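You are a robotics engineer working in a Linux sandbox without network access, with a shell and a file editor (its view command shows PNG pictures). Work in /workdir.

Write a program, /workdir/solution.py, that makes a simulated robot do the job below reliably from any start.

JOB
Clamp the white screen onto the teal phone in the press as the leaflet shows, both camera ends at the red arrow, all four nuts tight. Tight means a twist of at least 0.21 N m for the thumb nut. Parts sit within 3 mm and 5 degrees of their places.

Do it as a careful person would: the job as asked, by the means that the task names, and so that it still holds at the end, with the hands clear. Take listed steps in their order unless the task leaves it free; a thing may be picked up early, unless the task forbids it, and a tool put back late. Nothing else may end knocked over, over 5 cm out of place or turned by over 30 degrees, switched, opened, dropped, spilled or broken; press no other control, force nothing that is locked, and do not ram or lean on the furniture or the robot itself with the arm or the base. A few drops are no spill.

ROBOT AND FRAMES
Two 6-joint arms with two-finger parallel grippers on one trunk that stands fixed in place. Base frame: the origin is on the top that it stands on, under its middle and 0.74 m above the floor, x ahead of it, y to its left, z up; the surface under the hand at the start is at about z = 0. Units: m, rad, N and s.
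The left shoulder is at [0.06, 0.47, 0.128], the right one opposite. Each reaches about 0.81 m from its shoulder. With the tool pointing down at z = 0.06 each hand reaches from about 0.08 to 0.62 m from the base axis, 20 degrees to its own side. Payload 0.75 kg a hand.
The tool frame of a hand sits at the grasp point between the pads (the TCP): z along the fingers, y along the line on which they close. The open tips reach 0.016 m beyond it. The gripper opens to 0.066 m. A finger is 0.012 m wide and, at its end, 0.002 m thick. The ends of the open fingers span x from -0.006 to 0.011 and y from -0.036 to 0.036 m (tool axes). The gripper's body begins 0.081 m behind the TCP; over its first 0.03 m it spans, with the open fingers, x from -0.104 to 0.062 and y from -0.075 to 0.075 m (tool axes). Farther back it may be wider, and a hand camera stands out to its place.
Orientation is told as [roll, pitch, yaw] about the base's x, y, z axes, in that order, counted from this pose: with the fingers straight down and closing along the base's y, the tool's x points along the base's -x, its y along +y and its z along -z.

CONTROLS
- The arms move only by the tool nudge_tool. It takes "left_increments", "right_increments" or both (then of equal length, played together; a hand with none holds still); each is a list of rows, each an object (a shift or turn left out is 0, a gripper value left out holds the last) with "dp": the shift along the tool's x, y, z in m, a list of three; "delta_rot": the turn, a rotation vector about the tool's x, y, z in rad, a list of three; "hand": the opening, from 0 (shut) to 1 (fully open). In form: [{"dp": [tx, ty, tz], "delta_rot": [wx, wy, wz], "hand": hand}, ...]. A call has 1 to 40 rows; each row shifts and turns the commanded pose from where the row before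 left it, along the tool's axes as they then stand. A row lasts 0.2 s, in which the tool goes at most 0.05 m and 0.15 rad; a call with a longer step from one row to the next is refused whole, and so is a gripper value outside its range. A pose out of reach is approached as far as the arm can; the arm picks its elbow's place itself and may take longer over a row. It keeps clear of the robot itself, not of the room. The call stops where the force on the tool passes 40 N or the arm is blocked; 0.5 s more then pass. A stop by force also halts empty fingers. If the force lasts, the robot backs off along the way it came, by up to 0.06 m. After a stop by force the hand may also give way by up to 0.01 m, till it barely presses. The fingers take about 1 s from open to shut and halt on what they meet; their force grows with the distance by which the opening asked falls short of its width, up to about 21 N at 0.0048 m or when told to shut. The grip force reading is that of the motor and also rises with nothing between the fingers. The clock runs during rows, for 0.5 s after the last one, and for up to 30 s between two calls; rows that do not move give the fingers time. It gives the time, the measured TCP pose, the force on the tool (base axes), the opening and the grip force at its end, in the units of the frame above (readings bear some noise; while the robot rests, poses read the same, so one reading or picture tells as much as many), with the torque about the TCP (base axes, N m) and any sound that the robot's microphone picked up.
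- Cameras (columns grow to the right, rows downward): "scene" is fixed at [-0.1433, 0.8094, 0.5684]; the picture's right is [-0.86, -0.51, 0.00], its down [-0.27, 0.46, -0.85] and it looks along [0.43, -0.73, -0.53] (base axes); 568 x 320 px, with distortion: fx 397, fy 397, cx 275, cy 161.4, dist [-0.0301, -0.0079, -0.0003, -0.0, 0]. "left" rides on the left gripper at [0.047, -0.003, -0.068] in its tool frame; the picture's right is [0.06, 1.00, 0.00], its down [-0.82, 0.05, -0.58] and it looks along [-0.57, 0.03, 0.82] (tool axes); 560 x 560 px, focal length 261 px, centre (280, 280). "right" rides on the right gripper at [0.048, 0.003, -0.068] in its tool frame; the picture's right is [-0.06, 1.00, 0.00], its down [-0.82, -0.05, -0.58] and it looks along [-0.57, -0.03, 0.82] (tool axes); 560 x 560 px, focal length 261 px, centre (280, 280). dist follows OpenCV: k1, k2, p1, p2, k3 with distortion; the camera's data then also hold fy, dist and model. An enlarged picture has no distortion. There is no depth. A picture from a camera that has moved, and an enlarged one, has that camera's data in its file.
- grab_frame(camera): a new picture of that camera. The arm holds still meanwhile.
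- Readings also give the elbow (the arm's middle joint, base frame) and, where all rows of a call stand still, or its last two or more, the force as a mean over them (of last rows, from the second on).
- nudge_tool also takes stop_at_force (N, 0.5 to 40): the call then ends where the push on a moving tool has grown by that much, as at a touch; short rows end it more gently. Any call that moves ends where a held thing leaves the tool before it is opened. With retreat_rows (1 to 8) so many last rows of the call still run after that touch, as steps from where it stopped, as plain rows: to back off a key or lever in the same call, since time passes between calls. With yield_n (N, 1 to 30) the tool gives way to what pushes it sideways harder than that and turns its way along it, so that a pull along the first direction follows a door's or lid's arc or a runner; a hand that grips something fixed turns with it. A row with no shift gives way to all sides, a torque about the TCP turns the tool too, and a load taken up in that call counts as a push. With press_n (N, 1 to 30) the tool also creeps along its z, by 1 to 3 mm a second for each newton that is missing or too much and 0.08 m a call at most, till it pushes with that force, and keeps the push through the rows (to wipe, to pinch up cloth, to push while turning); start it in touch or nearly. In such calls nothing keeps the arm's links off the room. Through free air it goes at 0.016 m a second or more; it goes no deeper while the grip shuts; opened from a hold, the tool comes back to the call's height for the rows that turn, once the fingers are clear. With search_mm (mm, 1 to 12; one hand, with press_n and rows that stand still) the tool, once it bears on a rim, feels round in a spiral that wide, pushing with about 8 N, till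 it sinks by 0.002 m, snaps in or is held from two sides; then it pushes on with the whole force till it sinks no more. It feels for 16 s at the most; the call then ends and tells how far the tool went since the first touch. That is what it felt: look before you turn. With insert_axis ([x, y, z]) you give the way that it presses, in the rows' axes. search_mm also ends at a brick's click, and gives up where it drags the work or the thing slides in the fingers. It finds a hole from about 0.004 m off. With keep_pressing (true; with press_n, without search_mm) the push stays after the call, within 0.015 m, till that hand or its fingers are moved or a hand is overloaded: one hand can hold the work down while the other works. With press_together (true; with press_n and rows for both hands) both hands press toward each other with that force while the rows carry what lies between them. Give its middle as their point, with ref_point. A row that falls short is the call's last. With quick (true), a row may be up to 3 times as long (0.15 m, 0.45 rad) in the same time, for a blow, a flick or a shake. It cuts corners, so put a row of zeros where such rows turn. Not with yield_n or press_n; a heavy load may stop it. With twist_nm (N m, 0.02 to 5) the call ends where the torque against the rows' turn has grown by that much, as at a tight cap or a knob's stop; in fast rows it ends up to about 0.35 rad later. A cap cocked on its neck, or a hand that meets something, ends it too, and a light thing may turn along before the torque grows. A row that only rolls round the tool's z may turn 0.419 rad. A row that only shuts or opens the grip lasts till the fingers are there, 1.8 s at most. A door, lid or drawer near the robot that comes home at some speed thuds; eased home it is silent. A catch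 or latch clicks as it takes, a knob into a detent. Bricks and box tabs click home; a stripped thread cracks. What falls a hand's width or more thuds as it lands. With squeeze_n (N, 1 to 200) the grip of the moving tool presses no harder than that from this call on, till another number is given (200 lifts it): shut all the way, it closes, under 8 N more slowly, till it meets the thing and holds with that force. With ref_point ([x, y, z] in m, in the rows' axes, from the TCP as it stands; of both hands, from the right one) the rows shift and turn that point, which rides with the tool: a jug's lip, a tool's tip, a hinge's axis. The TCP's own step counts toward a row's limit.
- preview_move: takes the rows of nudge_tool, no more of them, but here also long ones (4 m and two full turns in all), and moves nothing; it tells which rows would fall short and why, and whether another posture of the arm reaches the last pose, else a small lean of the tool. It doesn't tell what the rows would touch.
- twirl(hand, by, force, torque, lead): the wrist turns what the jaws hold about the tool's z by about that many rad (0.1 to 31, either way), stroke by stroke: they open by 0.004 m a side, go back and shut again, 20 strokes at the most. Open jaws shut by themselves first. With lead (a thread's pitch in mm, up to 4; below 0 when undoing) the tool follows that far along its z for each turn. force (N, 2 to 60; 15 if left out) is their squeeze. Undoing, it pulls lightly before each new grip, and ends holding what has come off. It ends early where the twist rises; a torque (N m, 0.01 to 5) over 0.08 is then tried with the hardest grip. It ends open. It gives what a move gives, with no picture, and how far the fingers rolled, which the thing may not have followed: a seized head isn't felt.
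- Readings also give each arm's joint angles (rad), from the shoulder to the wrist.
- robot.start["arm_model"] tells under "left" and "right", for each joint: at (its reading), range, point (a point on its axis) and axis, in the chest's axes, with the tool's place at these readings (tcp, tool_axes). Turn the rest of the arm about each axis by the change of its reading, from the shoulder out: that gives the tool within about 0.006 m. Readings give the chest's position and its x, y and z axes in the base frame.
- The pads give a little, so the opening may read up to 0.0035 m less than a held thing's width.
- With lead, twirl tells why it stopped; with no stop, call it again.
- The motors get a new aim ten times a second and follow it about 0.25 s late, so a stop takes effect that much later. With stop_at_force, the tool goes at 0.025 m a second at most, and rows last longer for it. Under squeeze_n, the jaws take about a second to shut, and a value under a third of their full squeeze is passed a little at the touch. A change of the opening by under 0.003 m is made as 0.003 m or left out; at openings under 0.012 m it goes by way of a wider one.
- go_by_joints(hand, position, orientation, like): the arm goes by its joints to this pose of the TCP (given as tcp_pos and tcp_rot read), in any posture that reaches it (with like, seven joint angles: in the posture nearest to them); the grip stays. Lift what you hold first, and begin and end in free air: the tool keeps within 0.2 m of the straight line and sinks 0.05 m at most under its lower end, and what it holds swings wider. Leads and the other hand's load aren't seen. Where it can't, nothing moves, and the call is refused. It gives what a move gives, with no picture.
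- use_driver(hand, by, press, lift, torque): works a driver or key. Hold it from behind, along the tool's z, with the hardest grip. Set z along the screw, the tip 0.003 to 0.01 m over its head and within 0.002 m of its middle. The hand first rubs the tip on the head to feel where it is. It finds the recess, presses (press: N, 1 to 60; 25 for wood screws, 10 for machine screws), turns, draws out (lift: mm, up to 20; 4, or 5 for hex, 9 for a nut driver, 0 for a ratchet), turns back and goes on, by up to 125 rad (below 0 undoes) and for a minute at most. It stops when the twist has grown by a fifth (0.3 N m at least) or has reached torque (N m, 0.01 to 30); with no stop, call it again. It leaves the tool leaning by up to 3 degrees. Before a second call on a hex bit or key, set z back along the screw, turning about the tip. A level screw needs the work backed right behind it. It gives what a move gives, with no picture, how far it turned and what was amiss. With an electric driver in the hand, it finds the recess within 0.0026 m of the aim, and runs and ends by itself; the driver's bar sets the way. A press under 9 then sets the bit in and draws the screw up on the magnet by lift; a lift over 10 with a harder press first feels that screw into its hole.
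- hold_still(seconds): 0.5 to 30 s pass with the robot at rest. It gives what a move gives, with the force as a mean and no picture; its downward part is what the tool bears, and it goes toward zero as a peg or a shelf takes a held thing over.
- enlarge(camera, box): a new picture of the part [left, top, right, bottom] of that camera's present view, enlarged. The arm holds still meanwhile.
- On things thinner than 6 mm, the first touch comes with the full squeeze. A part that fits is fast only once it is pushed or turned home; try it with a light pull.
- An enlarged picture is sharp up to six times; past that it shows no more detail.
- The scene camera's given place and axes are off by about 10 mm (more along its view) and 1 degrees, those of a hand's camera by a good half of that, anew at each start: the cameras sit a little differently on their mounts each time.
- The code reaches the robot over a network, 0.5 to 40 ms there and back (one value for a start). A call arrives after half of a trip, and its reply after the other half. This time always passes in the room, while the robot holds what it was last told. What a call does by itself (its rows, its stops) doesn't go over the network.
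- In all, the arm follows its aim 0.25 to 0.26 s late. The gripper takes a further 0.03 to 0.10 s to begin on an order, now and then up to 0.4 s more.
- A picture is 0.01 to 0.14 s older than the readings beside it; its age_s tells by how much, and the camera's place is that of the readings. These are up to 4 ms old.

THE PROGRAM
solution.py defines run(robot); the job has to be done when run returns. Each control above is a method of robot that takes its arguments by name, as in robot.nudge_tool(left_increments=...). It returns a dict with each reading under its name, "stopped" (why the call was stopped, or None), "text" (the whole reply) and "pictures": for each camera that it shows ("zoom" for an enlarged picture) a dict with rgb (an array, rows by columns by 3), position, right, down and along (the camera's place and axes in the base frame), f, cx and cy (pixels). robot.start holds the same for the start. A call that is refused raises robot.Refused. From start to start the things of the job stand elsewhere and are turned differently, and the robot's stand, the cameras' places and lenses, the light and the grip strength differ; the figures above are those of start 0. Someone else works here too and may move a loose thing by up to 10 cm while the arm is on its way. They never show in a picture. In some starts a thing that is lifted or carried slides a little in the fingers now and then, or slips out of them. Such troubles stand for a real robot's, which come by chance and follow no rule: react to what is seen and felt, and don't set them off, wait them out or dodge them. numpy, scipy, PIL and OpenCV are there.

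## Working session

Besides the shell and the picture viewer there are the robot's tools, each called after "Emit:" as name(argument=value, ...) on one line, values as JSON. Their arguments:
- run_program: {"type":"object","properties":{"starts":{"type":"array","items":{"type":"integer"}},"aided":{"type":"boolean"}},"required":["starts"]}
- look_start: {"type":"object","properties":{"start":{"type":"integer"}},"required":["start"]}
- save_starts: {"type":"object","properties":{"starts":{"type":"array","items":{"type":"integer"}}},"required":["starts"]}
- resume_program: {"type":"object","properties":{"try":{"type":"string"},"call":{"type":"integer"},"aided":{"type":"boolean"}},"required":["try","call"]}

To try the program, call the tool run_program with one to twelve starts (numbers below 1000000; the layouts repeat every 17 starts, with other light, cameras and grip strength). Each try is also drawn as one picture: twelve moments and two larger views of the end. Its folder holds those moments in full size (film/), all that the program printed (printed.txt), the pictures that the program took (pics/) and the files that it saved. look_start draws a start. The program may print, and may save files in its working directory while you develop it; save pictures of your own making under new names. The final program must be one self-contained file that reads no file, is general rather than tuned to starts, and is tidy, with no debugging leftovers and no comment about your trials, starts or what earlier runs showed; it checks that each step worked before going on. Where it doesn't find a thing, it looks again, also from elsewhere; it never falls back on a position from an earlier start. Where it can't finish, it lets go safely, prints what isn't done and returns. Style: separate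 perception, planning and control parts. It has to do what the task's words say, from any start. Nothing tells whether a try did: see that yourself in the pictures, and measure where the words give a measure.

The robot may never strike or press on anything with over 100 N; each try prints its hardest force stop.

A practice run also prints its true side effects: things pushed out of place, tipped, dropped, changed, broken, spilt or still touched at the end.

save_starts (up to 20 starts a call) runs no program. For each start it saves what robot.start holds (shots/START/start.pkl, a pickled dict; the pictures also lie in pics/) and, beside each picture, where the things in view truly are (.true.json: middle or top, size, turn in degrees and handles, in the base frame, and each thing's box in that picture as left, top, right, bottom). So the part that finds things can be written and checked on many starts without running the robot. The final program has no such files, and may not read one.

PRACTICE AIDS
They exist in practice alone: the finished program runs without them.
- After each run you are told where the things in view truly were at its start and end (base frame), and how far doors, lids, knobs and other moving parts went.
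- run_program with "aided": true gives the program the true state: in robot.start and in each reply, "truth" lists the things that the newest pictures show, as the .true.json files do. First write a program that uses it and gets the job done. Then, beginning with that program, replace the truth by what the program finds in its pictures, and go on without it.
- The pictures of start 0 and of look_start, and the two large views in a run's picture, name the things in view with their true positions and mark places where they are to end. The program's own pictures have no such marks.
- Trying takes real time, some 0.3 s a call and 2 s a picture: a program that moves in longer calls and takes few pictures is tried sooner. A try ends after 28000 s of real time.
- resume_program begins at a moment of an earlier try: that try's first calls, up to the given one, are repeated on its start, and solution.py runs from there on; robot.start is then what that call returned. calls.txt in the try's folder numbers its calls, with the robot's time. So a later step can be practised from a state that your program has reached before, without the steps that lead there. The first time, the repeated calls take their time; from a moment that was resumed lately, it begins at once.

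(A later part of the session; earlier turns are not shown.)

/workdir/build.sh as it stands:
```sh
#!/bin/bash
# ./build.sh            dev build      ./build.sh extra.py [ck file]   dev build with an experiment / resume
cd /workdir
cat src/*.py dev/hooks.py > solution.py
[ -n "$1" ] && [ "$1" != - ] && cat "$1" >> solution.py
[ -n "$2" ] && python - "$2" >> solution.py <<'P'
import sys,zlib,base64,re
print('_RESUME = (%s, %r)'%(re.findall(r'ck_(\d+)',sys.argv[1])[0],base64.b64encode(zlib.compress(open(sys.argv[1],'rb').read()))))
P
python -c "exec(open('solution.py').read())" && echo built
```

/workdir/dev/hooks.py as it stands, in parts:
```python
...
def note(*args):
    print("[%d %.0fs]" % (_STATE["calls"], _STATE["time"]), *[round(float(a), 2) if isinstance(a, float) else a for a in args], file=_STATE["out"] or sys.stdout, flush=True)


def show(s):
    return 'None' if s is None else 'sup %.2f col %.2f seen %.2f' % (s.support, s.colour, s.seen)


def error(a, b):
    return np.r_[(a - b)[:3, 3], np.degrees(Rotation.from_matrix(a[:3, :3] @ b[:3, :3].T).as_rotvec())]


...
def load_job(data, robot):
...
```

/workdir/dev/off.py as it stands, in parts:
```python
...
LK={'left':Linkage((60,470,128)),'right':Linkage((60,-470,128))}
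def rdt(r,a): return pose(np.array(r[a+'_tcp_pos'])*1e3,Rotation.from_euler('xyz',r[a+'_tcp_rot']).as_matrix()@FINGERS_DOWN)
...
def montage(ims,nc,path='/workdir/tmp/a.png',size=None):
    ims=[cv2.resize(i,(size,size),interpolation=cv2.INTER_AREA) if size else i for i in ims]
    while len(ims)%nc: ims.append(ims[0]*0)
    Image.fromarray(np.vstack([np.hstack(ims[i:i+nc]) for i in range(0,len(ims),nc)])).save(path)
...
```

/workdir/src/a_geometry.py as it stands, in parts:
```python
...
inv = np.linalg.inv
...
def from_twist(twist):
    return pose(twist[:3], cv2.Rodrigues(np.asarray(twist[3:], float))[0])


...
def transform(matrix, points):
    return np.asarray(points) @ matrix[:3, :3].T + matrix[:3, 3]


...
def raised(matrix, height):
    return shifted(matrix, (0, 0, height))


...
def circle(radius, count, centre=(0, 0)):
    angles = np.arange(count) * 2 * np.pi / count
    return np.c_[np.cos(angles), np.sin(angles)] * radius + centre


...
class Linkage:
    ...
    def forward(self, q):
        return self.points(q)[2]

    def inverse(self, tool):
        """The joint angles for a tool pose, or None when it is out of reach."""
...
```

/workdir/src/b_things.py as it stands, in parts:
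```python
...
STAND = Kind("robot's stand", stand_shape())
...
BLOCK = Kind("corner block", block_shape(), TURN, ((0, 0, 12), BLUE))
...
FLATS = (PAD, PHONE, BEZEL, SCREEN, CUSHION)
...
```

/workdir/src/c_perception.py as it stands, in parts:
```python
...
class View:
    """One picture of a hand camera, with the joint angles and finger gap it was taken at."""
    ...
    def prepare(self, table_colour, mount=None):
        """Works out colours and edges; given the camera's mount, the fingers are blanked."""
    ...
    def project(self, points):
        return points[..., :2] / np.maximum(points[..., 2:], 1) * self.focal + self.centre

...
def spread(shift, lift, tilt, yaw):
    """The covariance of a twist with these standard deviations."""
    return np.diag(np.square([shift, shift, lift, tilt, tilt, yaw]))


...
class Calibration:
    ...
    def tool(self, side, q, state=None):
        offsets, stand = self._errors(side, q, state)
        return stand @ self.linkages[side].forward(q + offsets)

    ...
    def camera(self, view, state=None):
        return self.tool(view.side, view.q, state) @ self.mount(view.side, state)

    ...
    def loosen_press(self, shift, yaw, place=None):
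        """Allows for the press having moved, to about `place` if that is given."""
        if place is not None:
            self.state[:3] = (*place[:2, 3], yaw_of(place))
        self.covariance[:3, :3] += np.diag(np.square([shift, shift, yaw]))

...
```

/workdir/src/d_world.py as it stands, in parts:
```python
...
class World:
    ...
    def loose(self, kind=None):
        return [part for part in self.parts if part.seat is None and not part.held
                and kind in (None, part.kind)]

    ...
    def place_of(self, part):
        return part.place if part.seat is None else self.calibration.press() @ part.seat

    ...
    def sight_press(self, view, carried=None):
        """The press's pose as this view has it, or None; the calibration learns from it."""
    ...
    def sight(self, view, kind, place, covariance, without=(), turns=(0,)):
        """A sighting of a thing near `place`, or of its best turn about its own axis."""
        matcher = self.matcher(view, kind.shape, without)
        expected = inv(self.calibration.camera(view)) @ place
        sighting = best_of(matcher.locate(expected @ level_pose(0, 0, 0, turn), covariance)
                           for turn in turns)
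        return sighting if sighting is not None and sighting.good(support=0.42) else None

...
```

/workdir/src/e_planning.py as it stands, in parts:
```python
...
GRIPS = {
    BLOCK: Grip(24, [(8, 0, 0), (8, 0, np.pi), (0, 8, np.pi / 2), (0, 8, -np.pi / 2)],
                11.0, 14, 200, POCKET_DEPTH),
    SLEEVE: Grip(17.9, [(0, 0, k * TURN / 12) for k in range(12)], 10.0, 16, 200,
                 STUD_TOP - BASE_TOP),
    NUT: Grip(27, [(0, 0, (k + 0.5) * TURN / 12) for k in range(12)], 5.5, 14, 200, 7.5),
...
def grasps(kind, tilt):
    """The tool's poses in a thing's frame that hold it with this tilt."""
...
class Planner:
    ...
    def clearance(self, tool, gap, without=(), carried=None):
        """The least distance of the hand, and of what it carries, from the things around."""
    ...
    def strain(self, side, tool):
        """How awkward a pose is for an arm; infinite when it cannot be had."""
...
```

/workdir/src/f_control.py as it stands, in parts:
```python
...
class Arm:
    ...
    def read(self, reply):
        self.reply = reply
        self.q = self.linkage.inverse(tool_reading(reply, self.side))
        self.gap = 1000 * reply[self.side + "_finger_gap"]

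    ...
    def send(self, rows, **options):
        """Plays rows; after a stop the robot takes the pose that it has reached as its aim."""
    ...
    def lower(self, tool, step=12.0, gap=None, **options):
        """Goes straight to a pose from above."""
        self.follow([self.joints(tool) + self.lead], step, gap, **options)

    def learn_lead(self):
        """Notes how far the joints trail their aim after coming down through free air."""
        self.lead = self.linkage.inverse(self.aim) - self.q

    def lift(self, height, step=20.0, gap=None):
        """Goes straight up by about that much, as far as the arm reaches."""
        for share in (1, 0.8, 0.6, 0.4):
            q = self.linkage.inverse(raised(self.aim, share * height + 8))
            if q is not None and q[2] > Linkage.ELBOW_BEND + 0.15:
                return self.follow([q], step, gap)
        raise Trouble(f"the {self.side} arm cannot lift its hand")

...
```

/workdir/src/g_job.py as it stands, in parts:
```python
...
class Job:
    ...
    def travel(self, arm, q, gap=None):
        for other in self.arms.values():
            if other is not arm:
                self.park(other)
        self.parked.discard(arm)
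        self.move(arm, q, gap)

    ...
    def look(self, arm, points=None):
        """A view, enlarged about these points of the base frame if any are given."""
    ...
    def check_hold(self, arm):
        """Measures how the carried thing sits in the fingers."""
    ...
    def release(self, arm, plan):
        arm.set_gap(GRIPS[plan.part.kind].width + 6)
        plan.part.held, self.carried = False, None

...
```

```bash
cd /workdir && cat > dev/rl.py <<'E'
# read a run's log
exec(open('/workdir/dev/off.py').read())
def load(run):
    out=[];f=open(f'/workdir/runs/{run}/log.pkl','rb')
    while True:
        try: out.append(pickle.load(f))
        except EOFError: return out
def pic(r):
    p=list(r['pictures'].values())[0];return {**p,'rgb':cv2.imdecode(np.frombuffer(p['rgb'],'u1'),1)}
def joints(log,side):
    aim=rdt(log[0][2],side);out=[]
    for i,(n,kw,r) in enumerate(log):
        if n!='nudge_tool' or side+'_increments' not in kw: continue
        for row in kw[side+'_increments']: aim=aim@from_twist(np.r_[np.array(row.get('dp',(0,0,0)))*1e3,row.get('delta_rot',(0,0,0))])
        M=rdt(r,side)
        out.append((i,len(kw[side+'_increments']),LK[side].inverse(aim),LK[side].inverse(M),aim,M,r))
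        if r['stopped']: aim=M
    return out
E
cat > tmp/d6.py <<'E'
exec(open('/workdir/dev/rl.py').read())
log=load(sys.argv[1]);J=joints(log,sys.argv[2]);prev=None
np.set_printoptions(precision=1)
for i,n,a,q,A,M,r in J:
    if prev and int(sys.argv[3])<=i<=int(sys.argv[4]) and (n>1 or abs(q-prev[1]).max()>0.002): print('%3d %2d'%(i,n),'daim',' '.join('%6.1f'%x for x in (a-prev[0])*1e3),'| dq',' '.join('%6.1f'%x for x in (q-prev[1])*1e3),'| lead',' '.join('%5.1f'%x for x in (a-q)*1e3),'|',(A-M)[:3,3],r[sys.argv[2]+'_wrist_force'])
    prev=a,q
E
python tmp/d6.py 015_start9 right 70 130
```

```text
 71 13 daim  712.7  242.7  180.5   57.5 -393.7   82.6 | dq  704.5  221.1  174.1   38.9 -382.2   82.1 | lead  11.0  13.3   6.2   6.6  -3.1   7.0 | [-4.   2.5 -5.4] [2.2, 0.4, 6.4]
 74  6 daim   -3.0   94.7   88.0   -0.5 -172.4    1.5 | dq    2.0   94.3   84.0    2.9 -169.5    4.8 | lead   4.2  14.1   9.0   3.2  -5.2   2.0 | [-3.8 -0.6 -6.2] [2.4, 0.3, 6.2]
 77  2 daim    0.0    0.0    0.0    0.0    0.0    0.0 | dq    0.0    2.2   -0.2    0.3   -0.1   -0.1 | lead   4.2  11.6   8.2   2.9  -3.9   2.2 | [-3.6 -0.5 -5.3] [0.1, -0.7, 3.6]
 78  6 daim    5.0   64.5   40.5    2.8  -97.0    0.6 | dq    3.5   65.7   36.2    0.2  -92.6   -0.6 | lead   5.7  10.5  12.5   5.5  -8.3   3.5 | [-5.  -0.6 -5.7] [2.6, 0.4, 6.8]
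 79  2 daim    0.0    0.0    0.0    0.0    0.0    0.0 | dq    1.5    1.7    1.3    0.3   -2.1    1.2 | lead   4.2   8.8  11.2   5.2  -6.2   2.3 | [-4.5 -0.8 -4.9] [0.7, -2.0, 9.4]
 80  6 daim    0.0 -163.1 -129.3   -9.9  291.9   18.8 | dq   -2.6 -132.8 -112.8   -5.4  283.4   10.5 | lead   6.9 -21.6  -5.3   0.7   2.4  10.6 | [0.3 2.8 7.5] [-0.1, -0.4, -9.2]
 83  9 daim  384.7  380.4 -483.1    3.1   85.4 -672.5 | dq  383.3  356.4 -480.4   -2.2   78.5 -659.8 | lead   8.1   3.0  -7.5   6.1   9.1  -2.3 | [-3.7  2.7  0.9] [-7.8, -12.5, -2.1]
 86  6 daim    0.7   70.7   78.8    0.7 -138.8    0.0 | dq    2.9   68.7   60.4   -1.7 -121.1    0.5 | lead   5.7   4.7  12.2   8.6  -9.6  -1.1 | [-4.6 -0.2 -5.1] [1.3, -0.2, 5.9]
 91  5 daim    5.7   23.9   27.6   10.2  -54.7   -2.1 | dq    3.2    4.8   23.9    1.0  -47.7    2.9 | lead   7.9  23.7  14.5  17.8 -15.1  -6.3 | [ -7.5  -0.3 -13.4] [3.2, 3.1, 22.4]
 92  3 daim    0.0  -41.7  -33.1   -2.4   74.7    5.3 | dq    3.6   -0.2  -10.1    4.5   61.5    0.4 | lead   4.3 -17.8  -8.5  10.8  -1.9  -1.3 | [-0.7  5.8  9.4] [-2.6, -3.7, -6.9]
 93  2 daim   -0.0   15.0   12.3    2.5  -27.2   -5.5 | dq   -0.5   -0.7   -0.1    2.5  -21.5   -1.0 | lead   4.8  -2.1   4.0  10.8  -7.6  -5.9 | [-3.1  2.3 -0.1] [1.5, 2.4, 1.7]
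 98  4 daim   -8.7   25.4    5.1   21.1  -35.6  -30.4 | dq   -8.4    8.0    1.3   17.6  -23.6  -32.2 | lead   4.0  15.4   7.1  14.3 -18.8  -4.4 | [-3.4  2.1 -8.1] [1.0, -1.4, 17.5]
 99  3 daim    0.0  -41.2  -35.1   -3.2   76.1    7.1 | dq    0.8   -0.2  -17.9    1.5   56.4    5.7 | lead   3.3 -25.6 -10.2   9.7   0.9  -3.1 | [ 0.1  5.9 13.2] [0.1, -2.7, -8.1]
100  2 daim   -0.1   14.5   14.5    2.8  -28.7   -6.3 | dq    0.8   -0.6    1.0   -0.1  -23.6    1.2 | lead   2.4 -10.5   3.3  12.5  -4.2 -10.6 | [-2.4  2.2  3.6] [6.8, 9.0, 0.6]
105  4 daim   -1.7   18.8   19.4    0.7  -43.2   -3.3 | dq   -0.4    3.9    6.5    1.7  -33.6   -3.2 | lead   0.8   4.6  15.0  11.5 -12.9 -10.9 | [-3.5 -1.3 -5.7] [2.5, 5.1, 12.1]
106  3 daim    0.0  -38.7  -34.2   -3.0   72.6    6.8 | dq    0.0   -0.0  -15.8    1.2   61.7   -0.5 | lead   0.8 -34.0  -3.4   7.3  -1.9  -3.6 | [ 0.7  4.2 14.9] [-0.9, -1.0, -7.6]
107  2 daim   -0.1   12.0   13.6    2.7  -25.3   -6.1 | dq   -0.6   -0.6   -0.6   -1.4  -16.6    0.9 | lead   1.3 -21.4  10.9  11.3 -10.7 -10.6 | [-2.1  1.4  6.1] [5.1, 8.5, -0.2]
112  4 daim   -2.2   15.5   28.7   -0.2  -55.1   -1.7 | dq   -1.0   -1.6   21.6    2.7  -47.3   -9.4 | lead   0.3  -4.1  17.5   8.5 -18.4  -2.8 | [-2.3 -0.9 -2.8] [4.3, 8.0, 12.1]
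113  3 daim   -0.0  -38.9  -35.5   -3.1   74.2    6.9 | dq   -1.0  -14.1  -11.3   -2.1   58.6    2.8 | lead   1.2 -28.9  -6.7   7.4  -2.8   1.3 | [ 1.   5.  13.7] [-0.3, -1.7, -8.1]
114  2 daim   -0.1   12.2   14.9    2.7  -26.8   -6.2 | dq    0.1    0.3    1.1   -0.1  -20.7   -2.3 | lead   1.1 -17.0   7.1  10.2  -8.9  -2.6 | [-1.5  1.7  5.2] [7.4, 11.0, 0.6]
119  5 daim    2.7   31.0   17.2   -5.9  -45.5   12.0 | dq   -0.2    3.6   16.0   -4.1  -47.3    8.1 | lead   4.0  10.9   7.1   8.4  -6.5   1.4 | [-3.7 -0.1 -6.3] [1.4, 1.7, 4.8]
120  3 daim    0.0  -35.1  -31.2   -2.6   66.1    5.7 | dq    0.7    0.9  -17.2   -3.3   57.7    7.6 | lead   3.3 -25.1  -6.8   9.1   1.9  -0.4 | [-0.6  4.7 12.2] [-1.7, -2.1, -7.7]
121  2 daim   -0.1    8.4   10.6    2.3  -18.7   -5.3 | dq    0.5    0.0   -0.9   -1.0  -10.6    0.3 | lead   2.7 -16.7   4.6  12.4  -6.3  -6.0 | [-2.3  2.6  5.8] [3.8, 5.1, -1.7]
126  5 daim    2.3   27.7   17.1    1.4  -43.8   -1.6 | dq   -0.4    3.1   11.7    2.4  -42.6   -1.9 | lead   5.4   8.1  10.1  11.4  -7.9  -5.7 | [-4.9  0.  -5.9] [1.4, 2.2, 6.0]
127  3 daim    0.0  -34.8  -31.1   -2.6   65.7    5.8 | dq    1.7   -1.0   -9.2   -1.0   50.8    1.0 | lead   3.7 -25.7 -11.8   9.8   7.1  -0.9 | [-0.5  5.4 13.8] [0.0, -1.9, -8.6]
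128  2 daim   -0.1    8.1   10.5    2.4  -18.4   -5.4 | dq   -0.1   -0.2   -1.1    0.3   -8.2    1.2 | lead   3.7 -17.4  -0.2  11.9  -3.1  -7.5 | [-2.   3.6  7.3] [3.7, 3.9, -2.1]
```

```bash
cd /workdir && cat > dev/x1.py <<'E'
def _fit(self, arm, plan):
    world, part, seat = self.world, plan.part, plan.seat
    kind, grip = part.kind, GRIPS[part.kind]
    self.check_hold(arm)
    press = self.calibration.press()
    rise = self.planner.rise(kind, seat)
    self.travel(arm, arm.joints(raised(press @ seat @ inv(self.carried[1]), rise + 5)))
    seen = world.sight_press(self.look(arm), self.carried)
    note("press", seen is not None and error(seen, press))
    press = self.calibration.press() if seen is None else seen
    ready = max(grip.entry, 0) + 14
    arm.lower(raised(press @ seat @ inv(self.carried[1]), ready))
    arm.learn_lead()
    self.check_hold(arm)
    seen = world.sight_press(self.look(arm), self.carried)
    note("press", seen is not None and error(seen, press))
    press = press if seen is None else seen
    target = press @ seat @ inv(self.carried[1])
    note("ready", error(arm.tool(), target))
    arm.lower(raised(target, grip.entry + 2.5), 5.0)
    note("above", error(arm.tool(), target))
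    if kind in FLATS:
        arm.lower(raised(target, 2.5), 5.0)
    else:
        axis = (arm.tool()[:3, :3].T @ (0, 0, -1)).tolist()
        try: arm.send([{}] * 3, press_n=8, search_mm=4, insert_axis=axis)
        except Stopped: pass
        note([l for l in arm.reply["text"].split("\n") if not l.startswith(("left_", "right_", "chest", "truth"))])
        arm.aim = arm.linkage.forward(arm.q)
    miss = error(arm.tool(), target)
    note("down", miss, arm.reply[arm.side + "_wrist_force"])
    self.check_hold(arm)
    seen = world.sight_press(self.look(arm), self.carried)
    note("press", seen is not None and error(seen, press), "part", error(arm.tool() @ self.carried[1], (press if seen is None else seen) @ seat))
    self.release(arm, plan)
    part.seat = seat
    self.calibration.loosen_press(0.3, 0.002)
    arm.lift(rise)
    view = self.look(arm)
    s = world.sight(view, kind, world.place_of(part), spread(2, 3, .04, .03 * (kind.period > 0)), [part])
    note("RESULT", show(s), s and error(self.calibration.camera(view) @ s.place, world.place_of(part)))
Job.fit = _fit
E
./build.sh dev/x1.py runs/015_start9/ck_69.pkl
```

```text
built
```

Emit:
resume_program(try="015_start9", call=69, aided=true)

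```text
start 9: the program ran to its end; ended at 239 s after 91 calls; force stops 0; side effects: none; picture: runs/016_start9/film.png
truly, at the start (base frame, m): press base middle [0.236, -0.051, 0.028], turned -83.0 degrees; silicone pad middle [0.254, 0.173, 0.013], turned -67.0 degrees; teal phone body middle [0.196, 0.312, 0.014], turned -67.0 degrees; screen bezel middle [0.335, 0.208, 0.012], turned -67.0 degrees; white touch screen middle [0.277, 0.346, 0.012], turned -67.0 degrees; yellow cushion middle [0.416, 0.242, 0.014], turned -67.0 degrees; corner block middle [0.188, -0.478, 0.012], turned -65.0 degrees; spacer sleeve middle [0.084, -0.143, 0.011], turned -140.0 degrees; corner block middle [0.307, -0.241, 0.012], turned -64.0 degrees; spacer sleeve middle [0.169, -0.258, 0.011], turned -45.0 degrees; corner block middle [0.351, -0.048, 0.012], turned -64.0 degrees; spacer sleeve middle [0.488, -0.138, 0.011], turned -130.0 degrees; corner block middle [0.293, -0.289, 0.012], turned -143.0 degrees; spacer sleeve middle [0.272, -0.455, 0.011], turned 175.0 degrees; pressure plate middle [0.47, -0.29, 0.02], turned -90.0 degrees; thumb nut middle [0.388, -0.135, 0.008], turned -144.0 degrees
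truly, at the end (base frame, m): press base middle [0.236, -0.055, 0.028], turned -85.0 degrees; silicone pad middle [0.254, 0.173, 0.013], turned -67.0 degrees; teal phone body middle [0.196, 0.312, 0.014], turned -67.0 degrees; screen bezel middle [0.335, 0.208, 0.012], turned -67.0 degrees; white touch screen middle [0.277, 0.346, 0.012], turned -67.0 degrees; yellow cushion middle [0.416, 0.242, 0.014], turned -67.0 degrees; corner block middle [0.188, -0.478, 0.012], turned -65.0 degrees; spacer sleeve middle [0.084, -0.143, 0.011], turned -140.0 degrees; corner block middle [0.256, 0.004, 0.027], turned 4.0 degrees; spacer sleeve middle [0.169, -0.258, 0.011], turned -45.0 degrees; corner block middle [0.216, -0.116, 0.024], turned -175.0 degrees; spacer sleeve middle [0.488, -0.138, 0.011], turned -130.0 degrees; corner block middle [0.267, -0.111, 0.024], turned -85.0 degrees; spacer sleeve middle [0.272, -0.455, 0.011], turned 175.0 degrees; pressure plate middle [0.47, -0.29, 0.02], turned -90.0 degrees; thumb nut middle [0.388, -0.135, 0.008], turned -144.0 degrees
<run_path>.Trouble: no arm can bring a corner block to its seat
```

```bash
cd /workdir && cut -c1-420 runs/016_start9/out.txt | grep -v "^  "; ls runs/016_start9/pics | tail -8
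```

```text
[69 0s] PLAN corner block right cost 0.01 tilt 0 seat [ 273.33 -107.09]
[78 131s] take corner block sup 0.99 col 0.62 seen 1.00 at [ 298.3  -290.72   -0.35] err [-0.54 -0.84 -0.61 -0.45  0.39  0.03]
[79 132s] gap 23.1
[82 134s] hold [ 0.09  0.22 -0.52 -0.34  0.32  0.02]
[85 137s] press [-0.36  0.28 -0.11 -0.01  0.03  0.01]
[88 140s] hold [-0.02 -0.05  0.02  0.16 -0.    0.  ]
[90 141s] press [-0.22  0.25  0.08  0.01 -0.06 -0.01]
[90 141s] ready [ 3.68 -1.78 19.62 -0.32 -0.27 -0.25]
[91 142s] above [ 0.87  0.13  8.74 -0.16 -0.34  0.09]
[92 160s] ['time: 159.8', "right joints allow a turn about the tool's z of: [3.665, -2.443]", 'the right tool went since the first touch: [0.0003, -0.0004, -0.0008]']
[92 160s] down [ 0.3  -0.36 -0.46  1.31 -0.13  0.3 ] [4.9, 25.1, 9.1]
[94 160s] hold [ 0.57  0.08 -0.97 -0.27  0.03 -0.03]
[96 161s] press [ 0.1  -0.2   0.01  0.06  0.02  0.  ] part [ 0.25 -0.51  0.72  1.28  0.12  0.3 ]
[100 165s] RESULT sup 0.96 col 1.00 seen 0.85 [-1.16 -5.56  0.33  0.44 -0.07 -2.12]
[100 165s] checkpoint
[100 165s] PLAN corner block right cost 0.28 tilt 12 seat [258.32   8.81]
[108 176s] take corner block sup 0.97 col 0.84 seen 1.00 at [ 312.39 -243.15    0.24] err [ 0.87 -3.12 -1.22 -0.09  0.1  -0.47]
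[109 177s] gap 22.7
[112 179s] hold [ 7.53  0.19 -2.6  -0.17  0.41  0.72]
[115 183s] press [ 0.95 -3.51  0.47 -0.34  0.14 -1.05]
[118 186s] hold [ 0.03  0.02  0.05 -0.07  0.27  0.08]
[120 186s] press [-0.01  0.17 -0.22  0.3  -0.01 -0.26]
[120 186s] ready [  5.86 -14.57   6.65  -2.73   0.18   0.64]
[121 188s] above [ 1.66 -4.21  6.75 -0.44  0.27 -0.42]
[122 196s] ODD nudge_tool stopped in row 3 (right hand): it sank and bears again, or is held from two sides; the commanded pose is now the measured one ['stopped in row 3 (right hand): it sank and bears again, or is held from two sides; the commanded pose is now the measured one']
[122 196s] ['time: 196.0', "right joints allow a turn about the tool's z of: [3.491, -2.618]", 'the right tool went since the first touch: [-0.0016, -0.0025, -0.005]', 'stopped in row 3 (right hand): it sank and bears again, or is held from two sides; the commanded pose is now the measured one']
[122 196s] down [ 0.68 -3.93  1.92  1.28 -0.38 -3.32] [-0.9, -0.5, -0.7]
[124 197s] hold [ 1.79 -0.05 -4.35  0.05 14.05 -0.2 ]
[126 198s] press [-0.15 -0.01  0.15  0.07 -0.05 -0.05] part [  0.3   -6.04   5.11 -12.92  -1.61  -3.08]
[130 201s] RESULT sup 0.61 col 1.00 seen 0.86 [ 0.49 -2.52  2.68 -5.37 -0.57 -0.61]
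[130 201s] checkpoint
[130 201s] PLAN corner block right cost 0.33 tilt 0 seat [ 222.72 -115.29]
[138 214s] take corner block sup 1.00 col 0.62 seen 1.00 at [354.97 -49.95   0.11] err [0.11 1.04 1.36 0.05 0.   0.01]
[139 215s] gap 22.7
[142 218s] hold [-0.19 -0.01 -0.56  0.19  0.3  -0.34]
[145 224s] press [-0.17 -1.38 -0.08  0.02  0.03 -0.7 ]
[148 227s] hold [-0.04 -0.01  0.03  0.04 -0.01 -0.07]
[150 228s] press [ 0.    0.36  0.21 -0.01 -0.03 -0.  ]
[150 228s] ready [ 1.39 -0.23 24.07  0.32 -0.27  0.3 ]
[151 229s] above [ 0.29  0.39  7.54  0.23 -0.25 -0.07]
[152 234s] ODD nudge_tool stopped in row 3 (right hand): it sank and bears again, or is held from two sides; the commanded pose is now the measured one ['stopped in row 3 (right hand): it sank and bears again, or is held from two sides; the commanded pose is now the measured one']
[152 234s] ['time: 234.1', "right joints allow a turn about the tool's z of: [3.491, -2.618]", 'the right tool went since the first touch: [-0.0009, -0.0009, -0.0051]', 'stopped in row 3 (right hand): it sank and bears again, or is held from two sides; the commanded pose is now the measured one']
[152 234s] down [-0.49 -0.25  0.27  0.65 -0.32  0.03] [-0.9, -2.4, -0.7]
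[154 235s] hold [-0.09  0.19  0.27 -0.57  0.56  0.13]
[156 236s] press [-0.2   0.44 -0.11  0.06 -0.01 -0.05] part [-0.29 -0.24  0.35 -0.03  0.21 -0.06]
[160 239s] RESULT sup 0.97 col 1.00 seen 0.88 [-0.51 -0.92  1.24  0.17 -0.09 -0.19]
[160 239s] checkpoint
[160 239s] Traceback (most recent call last):
<run_path>.Trouble: no arm can bring a corner block to its seat

[160 239s] end; real 135 s, cpu 9 s
178_right.json
178_right.png
182_zoom.json
182_zoom.png
185_right.json
185_right.png
189_right.json
189_right.png
```

```bash
cd /workdir && cat > tmp/v.py <<'E'
# v.py RUN ncols size idx...   (idx = call number as in out.txt; shows the last picture at or before it)
exec(open('/workdir/dev/rl.py').read())
import re
run=sys.argv[1];log=load(run);off=int(re.findall(r'\[(\d+) ',open(f'/workdir/runs/{run}/out.txt').readline())[0]) if '_RESUME = (' in open(f'/workdir/runs/{run}/solution.py').read() else 0
if off: off=int(re.findall(r'_RESUME = \((\d+)',open(f'/workdir/runs/{run}/solution.py').read())[0])
S=int(sys.argv[3]);ims=[]
for a in sys.argv[4:]:
    i=min(int(a)-off,len(log)-1)
    while not log[i][2]['pictures']: i-=1
    im=cv2.resize(np.ascontiguousarray(pic(log[i][2])['rgb'][::-1,::-1]),(S,S),interpolation=cv2.INTER_AREA);im=(255*(im/255)**.8).astype('u1')
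    cv2.putText(im,str(i+off),(5,25),0,0.8,(255,0,0),2);ims.append(im)
montage(ims,int(sys.argv[2]))
E
python tmp/v.py 016_start9 4 420 76 82 88 94 106 112 120 126
```

```text
(no output)
```

View /workdir/tmp/a.png

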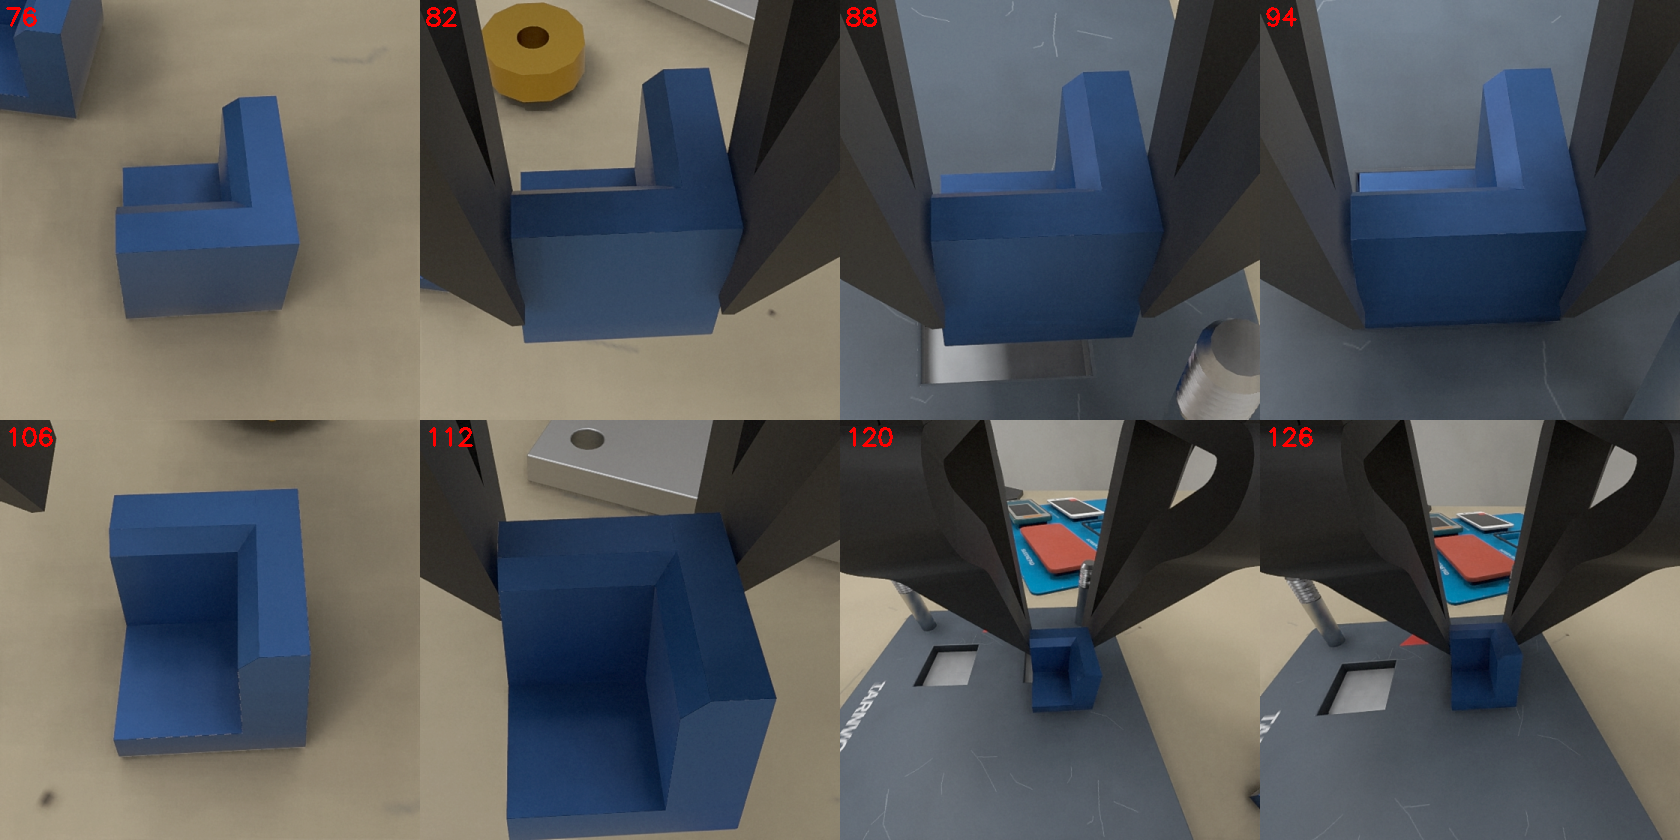

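```bash
cd /workdir && python tmp/d6.py 016_start9 right 20 56 | cut -c1-220; python - <<'E'
exec(open('/workdir/dev/rl.py').read())
log=load('016_start9')
for i in range(36,45):
    n,kw,r=log[i];print(i+69,n,r.get('right_tcp_pos'),r.get('right_finger_gap'),r.get('right_gripper_force'),[(t['centre'],t['yaw'],t['tilt']) for t in r.get('truth',[]) if t['name']=='corner block' and abs(t['centre'][1]+.24)<.03])
E
```

```text
 22  4 daim    7.3   15.5   20.8    7.3  -37.8   -0.4 | dq    8.0   15.5   16.6    0.2  -35.0    2.5 | lead   6.8  -0.7   9.2  24.0  -8.6  -6.9 | [-6.7  2.5 -1.9] [1.1, 2.1, 5.2]
 23  3 daim    0.0    0.0    0.0    0.0    0.0    0.0 | dq   -7.3    1.7   32.8   18.9  -54.7  -20.3 | lead  14.1  -2.4 -23.7   5.1  46.2  13.4 | [-6.4  2.9  7.3] [4.9, 25.1, 9.1]
 24  1 daim    0.0    0.0    0.0    0.0    0.0    0.0 | dq   -0.6   -1.2    1.9    1.3   -2.4   -1.4 | lead  14.7  -1.2 -25.6   3.8  48.5  14.8 | [-6.4  3.   7.3] [3.7, 24.7, 8.9]
 28  2 daim    0.0    0.0    0.0    0.0    0.0    0.0 | dq   -2.2   -2.2   11.2   -1.3   -5.9  -26.9 | lead  17.3   1.0 -36.9   5.1  54.4  42.0 | [-6.1  5.9  9.3] [1.2, 18.8, 3.4]
 29  5 daim   -0.9  -84.3 -119.8   -5.3  203.7   13.4 | dq  -20.5  -61.9  -88.2  -17.4  213.0   18.9 | lead  36.8 -21.4 -68.5  17.2  45.1  36.5 | [-9.  19.9 27.9] [-1.5, -1.0, -8.6]
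 32 13 daim -258.5 -313.0  438.5  -87.1 -301.2 1030.2 | dq -270.4 -305.4  397.9  -77.4 -290.5 1018.2 | lead  49.0 -29.1 -26.3   7.5  32.9  48.7 | [-9.6 15.3 16.7] [10.0, 10.3, -0.4]
 33  1 daim    0.0    0.0    0.0    0.0    0.0    0.0 | dq   -0.1   -0.4    0.9   -0.3   -0.4    2.0 | lead  49.1 -28.6 -27.2   7.8  33.3  46.6 | [-9.5 15.5 16.8] [9.2, 9.3, 0.8]
 35  6 daim    0.5   84.3   92.8  -14.0 -165.9   24.9 | dq   -7.4   63.3   85.3  -15.5 -170.2   16.4 | lead  57.1  -7.7 -19.6   9.3  37.6  55.2 | [-13.1  15.6   6.8] [1.1, 1.6, 5.5]
 36  1 daim    0.0    0.0    0.0    0.0    0.0    0.0 | dq   -0.1   -0.4    2.1   -0.1   -1.8   -0.0 | lead  57.2  -7.3 -21.8   9.3  39.4  55.2 | [-12.8  15.9   7.2] [1.2, 1.3, 6.4]
 38  2 daim    0.0    0.0    0.0    0.0    0.0    0.0 | dq   -0.9    0.1    0.5    0.3    1.4    3.9 | lead  58.1  -7.4 -22.3   9.0  38.0  51.2 | [-12.6  16.4   7.4] [-1.3, 0.9, 3.0]
 39  6 daim   35.1   50.2   32.0    3.2 -104.1   40.6 | dq   28.0   54.1   30.8    2.1 -106.2   37.1 | lead  65.2 -11.3 -21.1  10.0  40.1  54.8 | [-14.9  18.    8. ] [1.9, 1.2, 7.2]
 40  2 daim    0.0    0.0    0.0    0.0    0.0    0.0 | dq    1.5    0.5    3.3   -2.8   -6.4    3.6 | lead  63.7 -11.8 -24.4  12.8  46.5  51.1 | [-14.7  17.9   8.8] [2.7, 1.8, 10.3]
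 41  6 daim   -0.3 -140.8 -140.6    7.7  281.3  -11.9 | dq    4.6 -130.1 -113.4    8.6  280.6   -4.9 | lead  58.8 -22.6 -51.6  11.9  47.2  44.1 | [-9.1 21.5 21.7] [-0.5, -0.7, -10.1]
 44 12 daim  344.0  606.7 -850.0  207.0  263.6 -998.9 | dq  364.0  552.7 -795.7  208.1  254.4 -993.4 | lead  38.8  31.5 -104.8  10.8  55.3  38.6 | [-14.5  22.4  16.2] [-7.7, -16.4, -4.2]
 47  6 daim   -5.8   39.5  106.4    3.2 -128.0   -3.5 | dq    2.6   53.8   72.3    0.8 -117.5   -5.4 | lead  30.2  16.6 -69.4  13.2  44.1  40.2 | [-12.5  16.9  12.2] [1.5, 4.3, 5.8]
 52  5 daim   17.0    8.6  -11.7   16.1  -42.7   19.0 | dq   10.7    2.6    0.6   18.1  -40.8   18.7 | lead  36.6  20.7 -80.5  11.7  41.9  40.4 | [-14.6  20.9  13.6] [-1.8, -7.5, 5.3]
 53  3 daim    0.0    0.0    0.0    0.0    0.0    0.0 | dq    5.4  -16.0   50.0   -5.2  -71.7   51.2 | lead  31.1  36.7 -130.4  16.9 113.7 -10.8 | [-14.   20.8  18.8] [-0.9, -0.5, -0.7]
 56  1 daim    0.0    0.0    0.0    0.0    0.0    0.0 | dq    0.7    0.8   -1.8   -2.0    2.6    0.1 | lead  -0.7  -0.8   1.8   2.0  -2.6  -0.1 | [0.1 0.  0. ] [1.9, 2.0, 1.0]
105 nudge_tool [0.3206, -0.2568, 0.0505] 0.0661 0.0 [([0.307, -0.241, 0.012], -64.0, 0)]
106 enlarge None None None [([0.307, -0.241, 0.012], -64.0, 0)]
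107 nudge_tool [0.3204, -0.2573, 0.0503] 0.0381 0.0 [([0.307, -0.241, 0.012], -64.0, 0)]
108 nudge_tool [0.3168, -0.2465, 0.0271] 0.0381 0.1 [([0.304, -0.251, 0.012], -73.0, 0)]
109 nudge_tool [0.3166, -0.2464, 0.0263] 0.0227 32.8 [([0.301, -0.247, 0.012], -65.0, 0)]
110 nudge_tool [0.3123, -0.2488, 0.0934] 0.0227 33.0 [([0.298, -0.251, 0.08], -66.0, 2)]
111 nudge_tool [0.3124, -0.2487, 0.0937] 0.0227 32.4 [([0.298, -0.251, 0.08], -66.0, 2)]
112 enlarge None None None [([0.298, -0.251, 0.08], -66.0, 2)]
113 nudge_tool [0.2628, 0.0011, 0.0958] 0.0227 32.9 []
```

```bash
cd /workdir && cat > dev/ck.py <<'E'
exec(open('/workdir/dev/rl.py').read())
exec(open('/workdir/dev/hooks.py').read())
def job_at(run,n): return load_job(open(f'/workdir/runs/{run}/ck_{n}.pkl','rb').read(),None)
E
python - <<'E'
exec(open('/workdir/dev/ck.py').read())
J=job_at('016_start9',160);W=J.world;P=J.planner
for p in W.parts: print(p.kind.name,p.place[:3,3],p.seat is not None)
p=W.loose(BLOCK)[0]
for t in (0,-12,-24):
    for g in grasps(BLOCK,np.radians(t)):
        T=p.place@g;print(t,P.strain('right',T),P.clearance(T,38,[p]),P.clearance(raised(T,72),66,[p]),J.calibration.joints('right',T))
log=load('015_start9');ims=[]
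for i,(n,kw,r) in enumerate(log):
    if n=='grab_frame' and kw['camera']=='right' and len(ims)<5:
        q=LK['right'].inverse(rdt(log[i-1][2],'right'));v=W.prepare(View(pic(r),'right',q,66));im=v.rgb.copy()
        for u in v.project(transform(inv(J.calibration.camera(v)),STAND.shape.corners)): cv2.circle(im,tuple(u.clip(-99,999).astype(int)),2,(0,255,0),-1)
        ims.append(im[::-1,::-1])
montage(ims[2:5],3)
E
```

```text
pressure plate [ 475.8 -291.8    0. ] False
silicone pad [259.85 172.18  11.  ] False
phone [201.75 311.06  11.  ] False
bezel [341.15 205.61  11.  ] False
screen [281.99 344.79  11.  ] False
cushion [419.73 239.6   11.  ] False
corner block [354.97 -49.95   0.11] True
corner block [ 312.39 -243.15    0.24] True
corner block [ 192.16 -480.82    0.  ] False
corner block [ 298.3  -290.72   -0.35] True
thumb nut [ 308.09 -383.57    0.  ] False
thumb nut [ 371.22 -388.99    0.  ] False
thumb nut [ 369.04 -228.19    0.  ] False
thumb nut [ 392.28 -137.59    0.  ] False
sleeve [  87.96 -145.56    0.  ] False
sleeve [ 276.3  -458.09    0.  ] False
sleeve [ 175.33 -259.78    0.  ] False
0 0.047180652884408286 -20.511585121003776 0.1617773456401892 [-0.16 -0.51  2.77  0.06  0.91  1.09]
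0 0.16442319134727382 -23.457647531613105 -1.5033883647041932 [-0.13 -0.52  2.78  0.06  0.91 -2.03]
0 0.005941003272363819 -2.1688422903006597 -2.1688422903006597 [-0.06 -0.49  2.76  0.06  0.9  -0.39]
0 0.5416378409443945 -41.24289446307694 2.1299999999999955 [-0.08 -0.51  2.77  0.06  0.91  2.74]
-12 0.022786464721904497 -7.141824807405726 7.812481332573242 [-0.38 -0.37  2.7   0.24  1.    0.75]
-12 0.0949885783383756 -35.53674445107973 -10.172573012967945 [ 0.18 -0.58  2.83 -0.21  0.89 -1.54]
-12 0.001960117936105659 9.632000545445152 9.632000545445152 [ 0.05 -0.31  2.65 -0.03  1.03 -0.22]
-12 0.23400507803793222 -43.23312734500604 -21.087243691095296 [-0.28 -0.68  2.88  0.25  0.82  2.42]
-24 0.012043934774806558 7.757785679730773 11.754975393010682 [-0.53 -0.21  2.62  0.33  1.12  0.55]
-24 0.041681266473713514 -37.33123744964229 -19.470001133414655 [ 0.53 -0.53  2.86 -0.47  0.96 -1.02]
-24 0.0006711605744938018 17.83910194059071 24.461284896573773 [ 0.11 -0.13  2.54 -0.07  1.17 -0.13]
-24 0.13800151137769118 -43.66233300266762 -40.95750545879457 [-0.63 -0.79  2.97  0.57  0.84  1.86]
```

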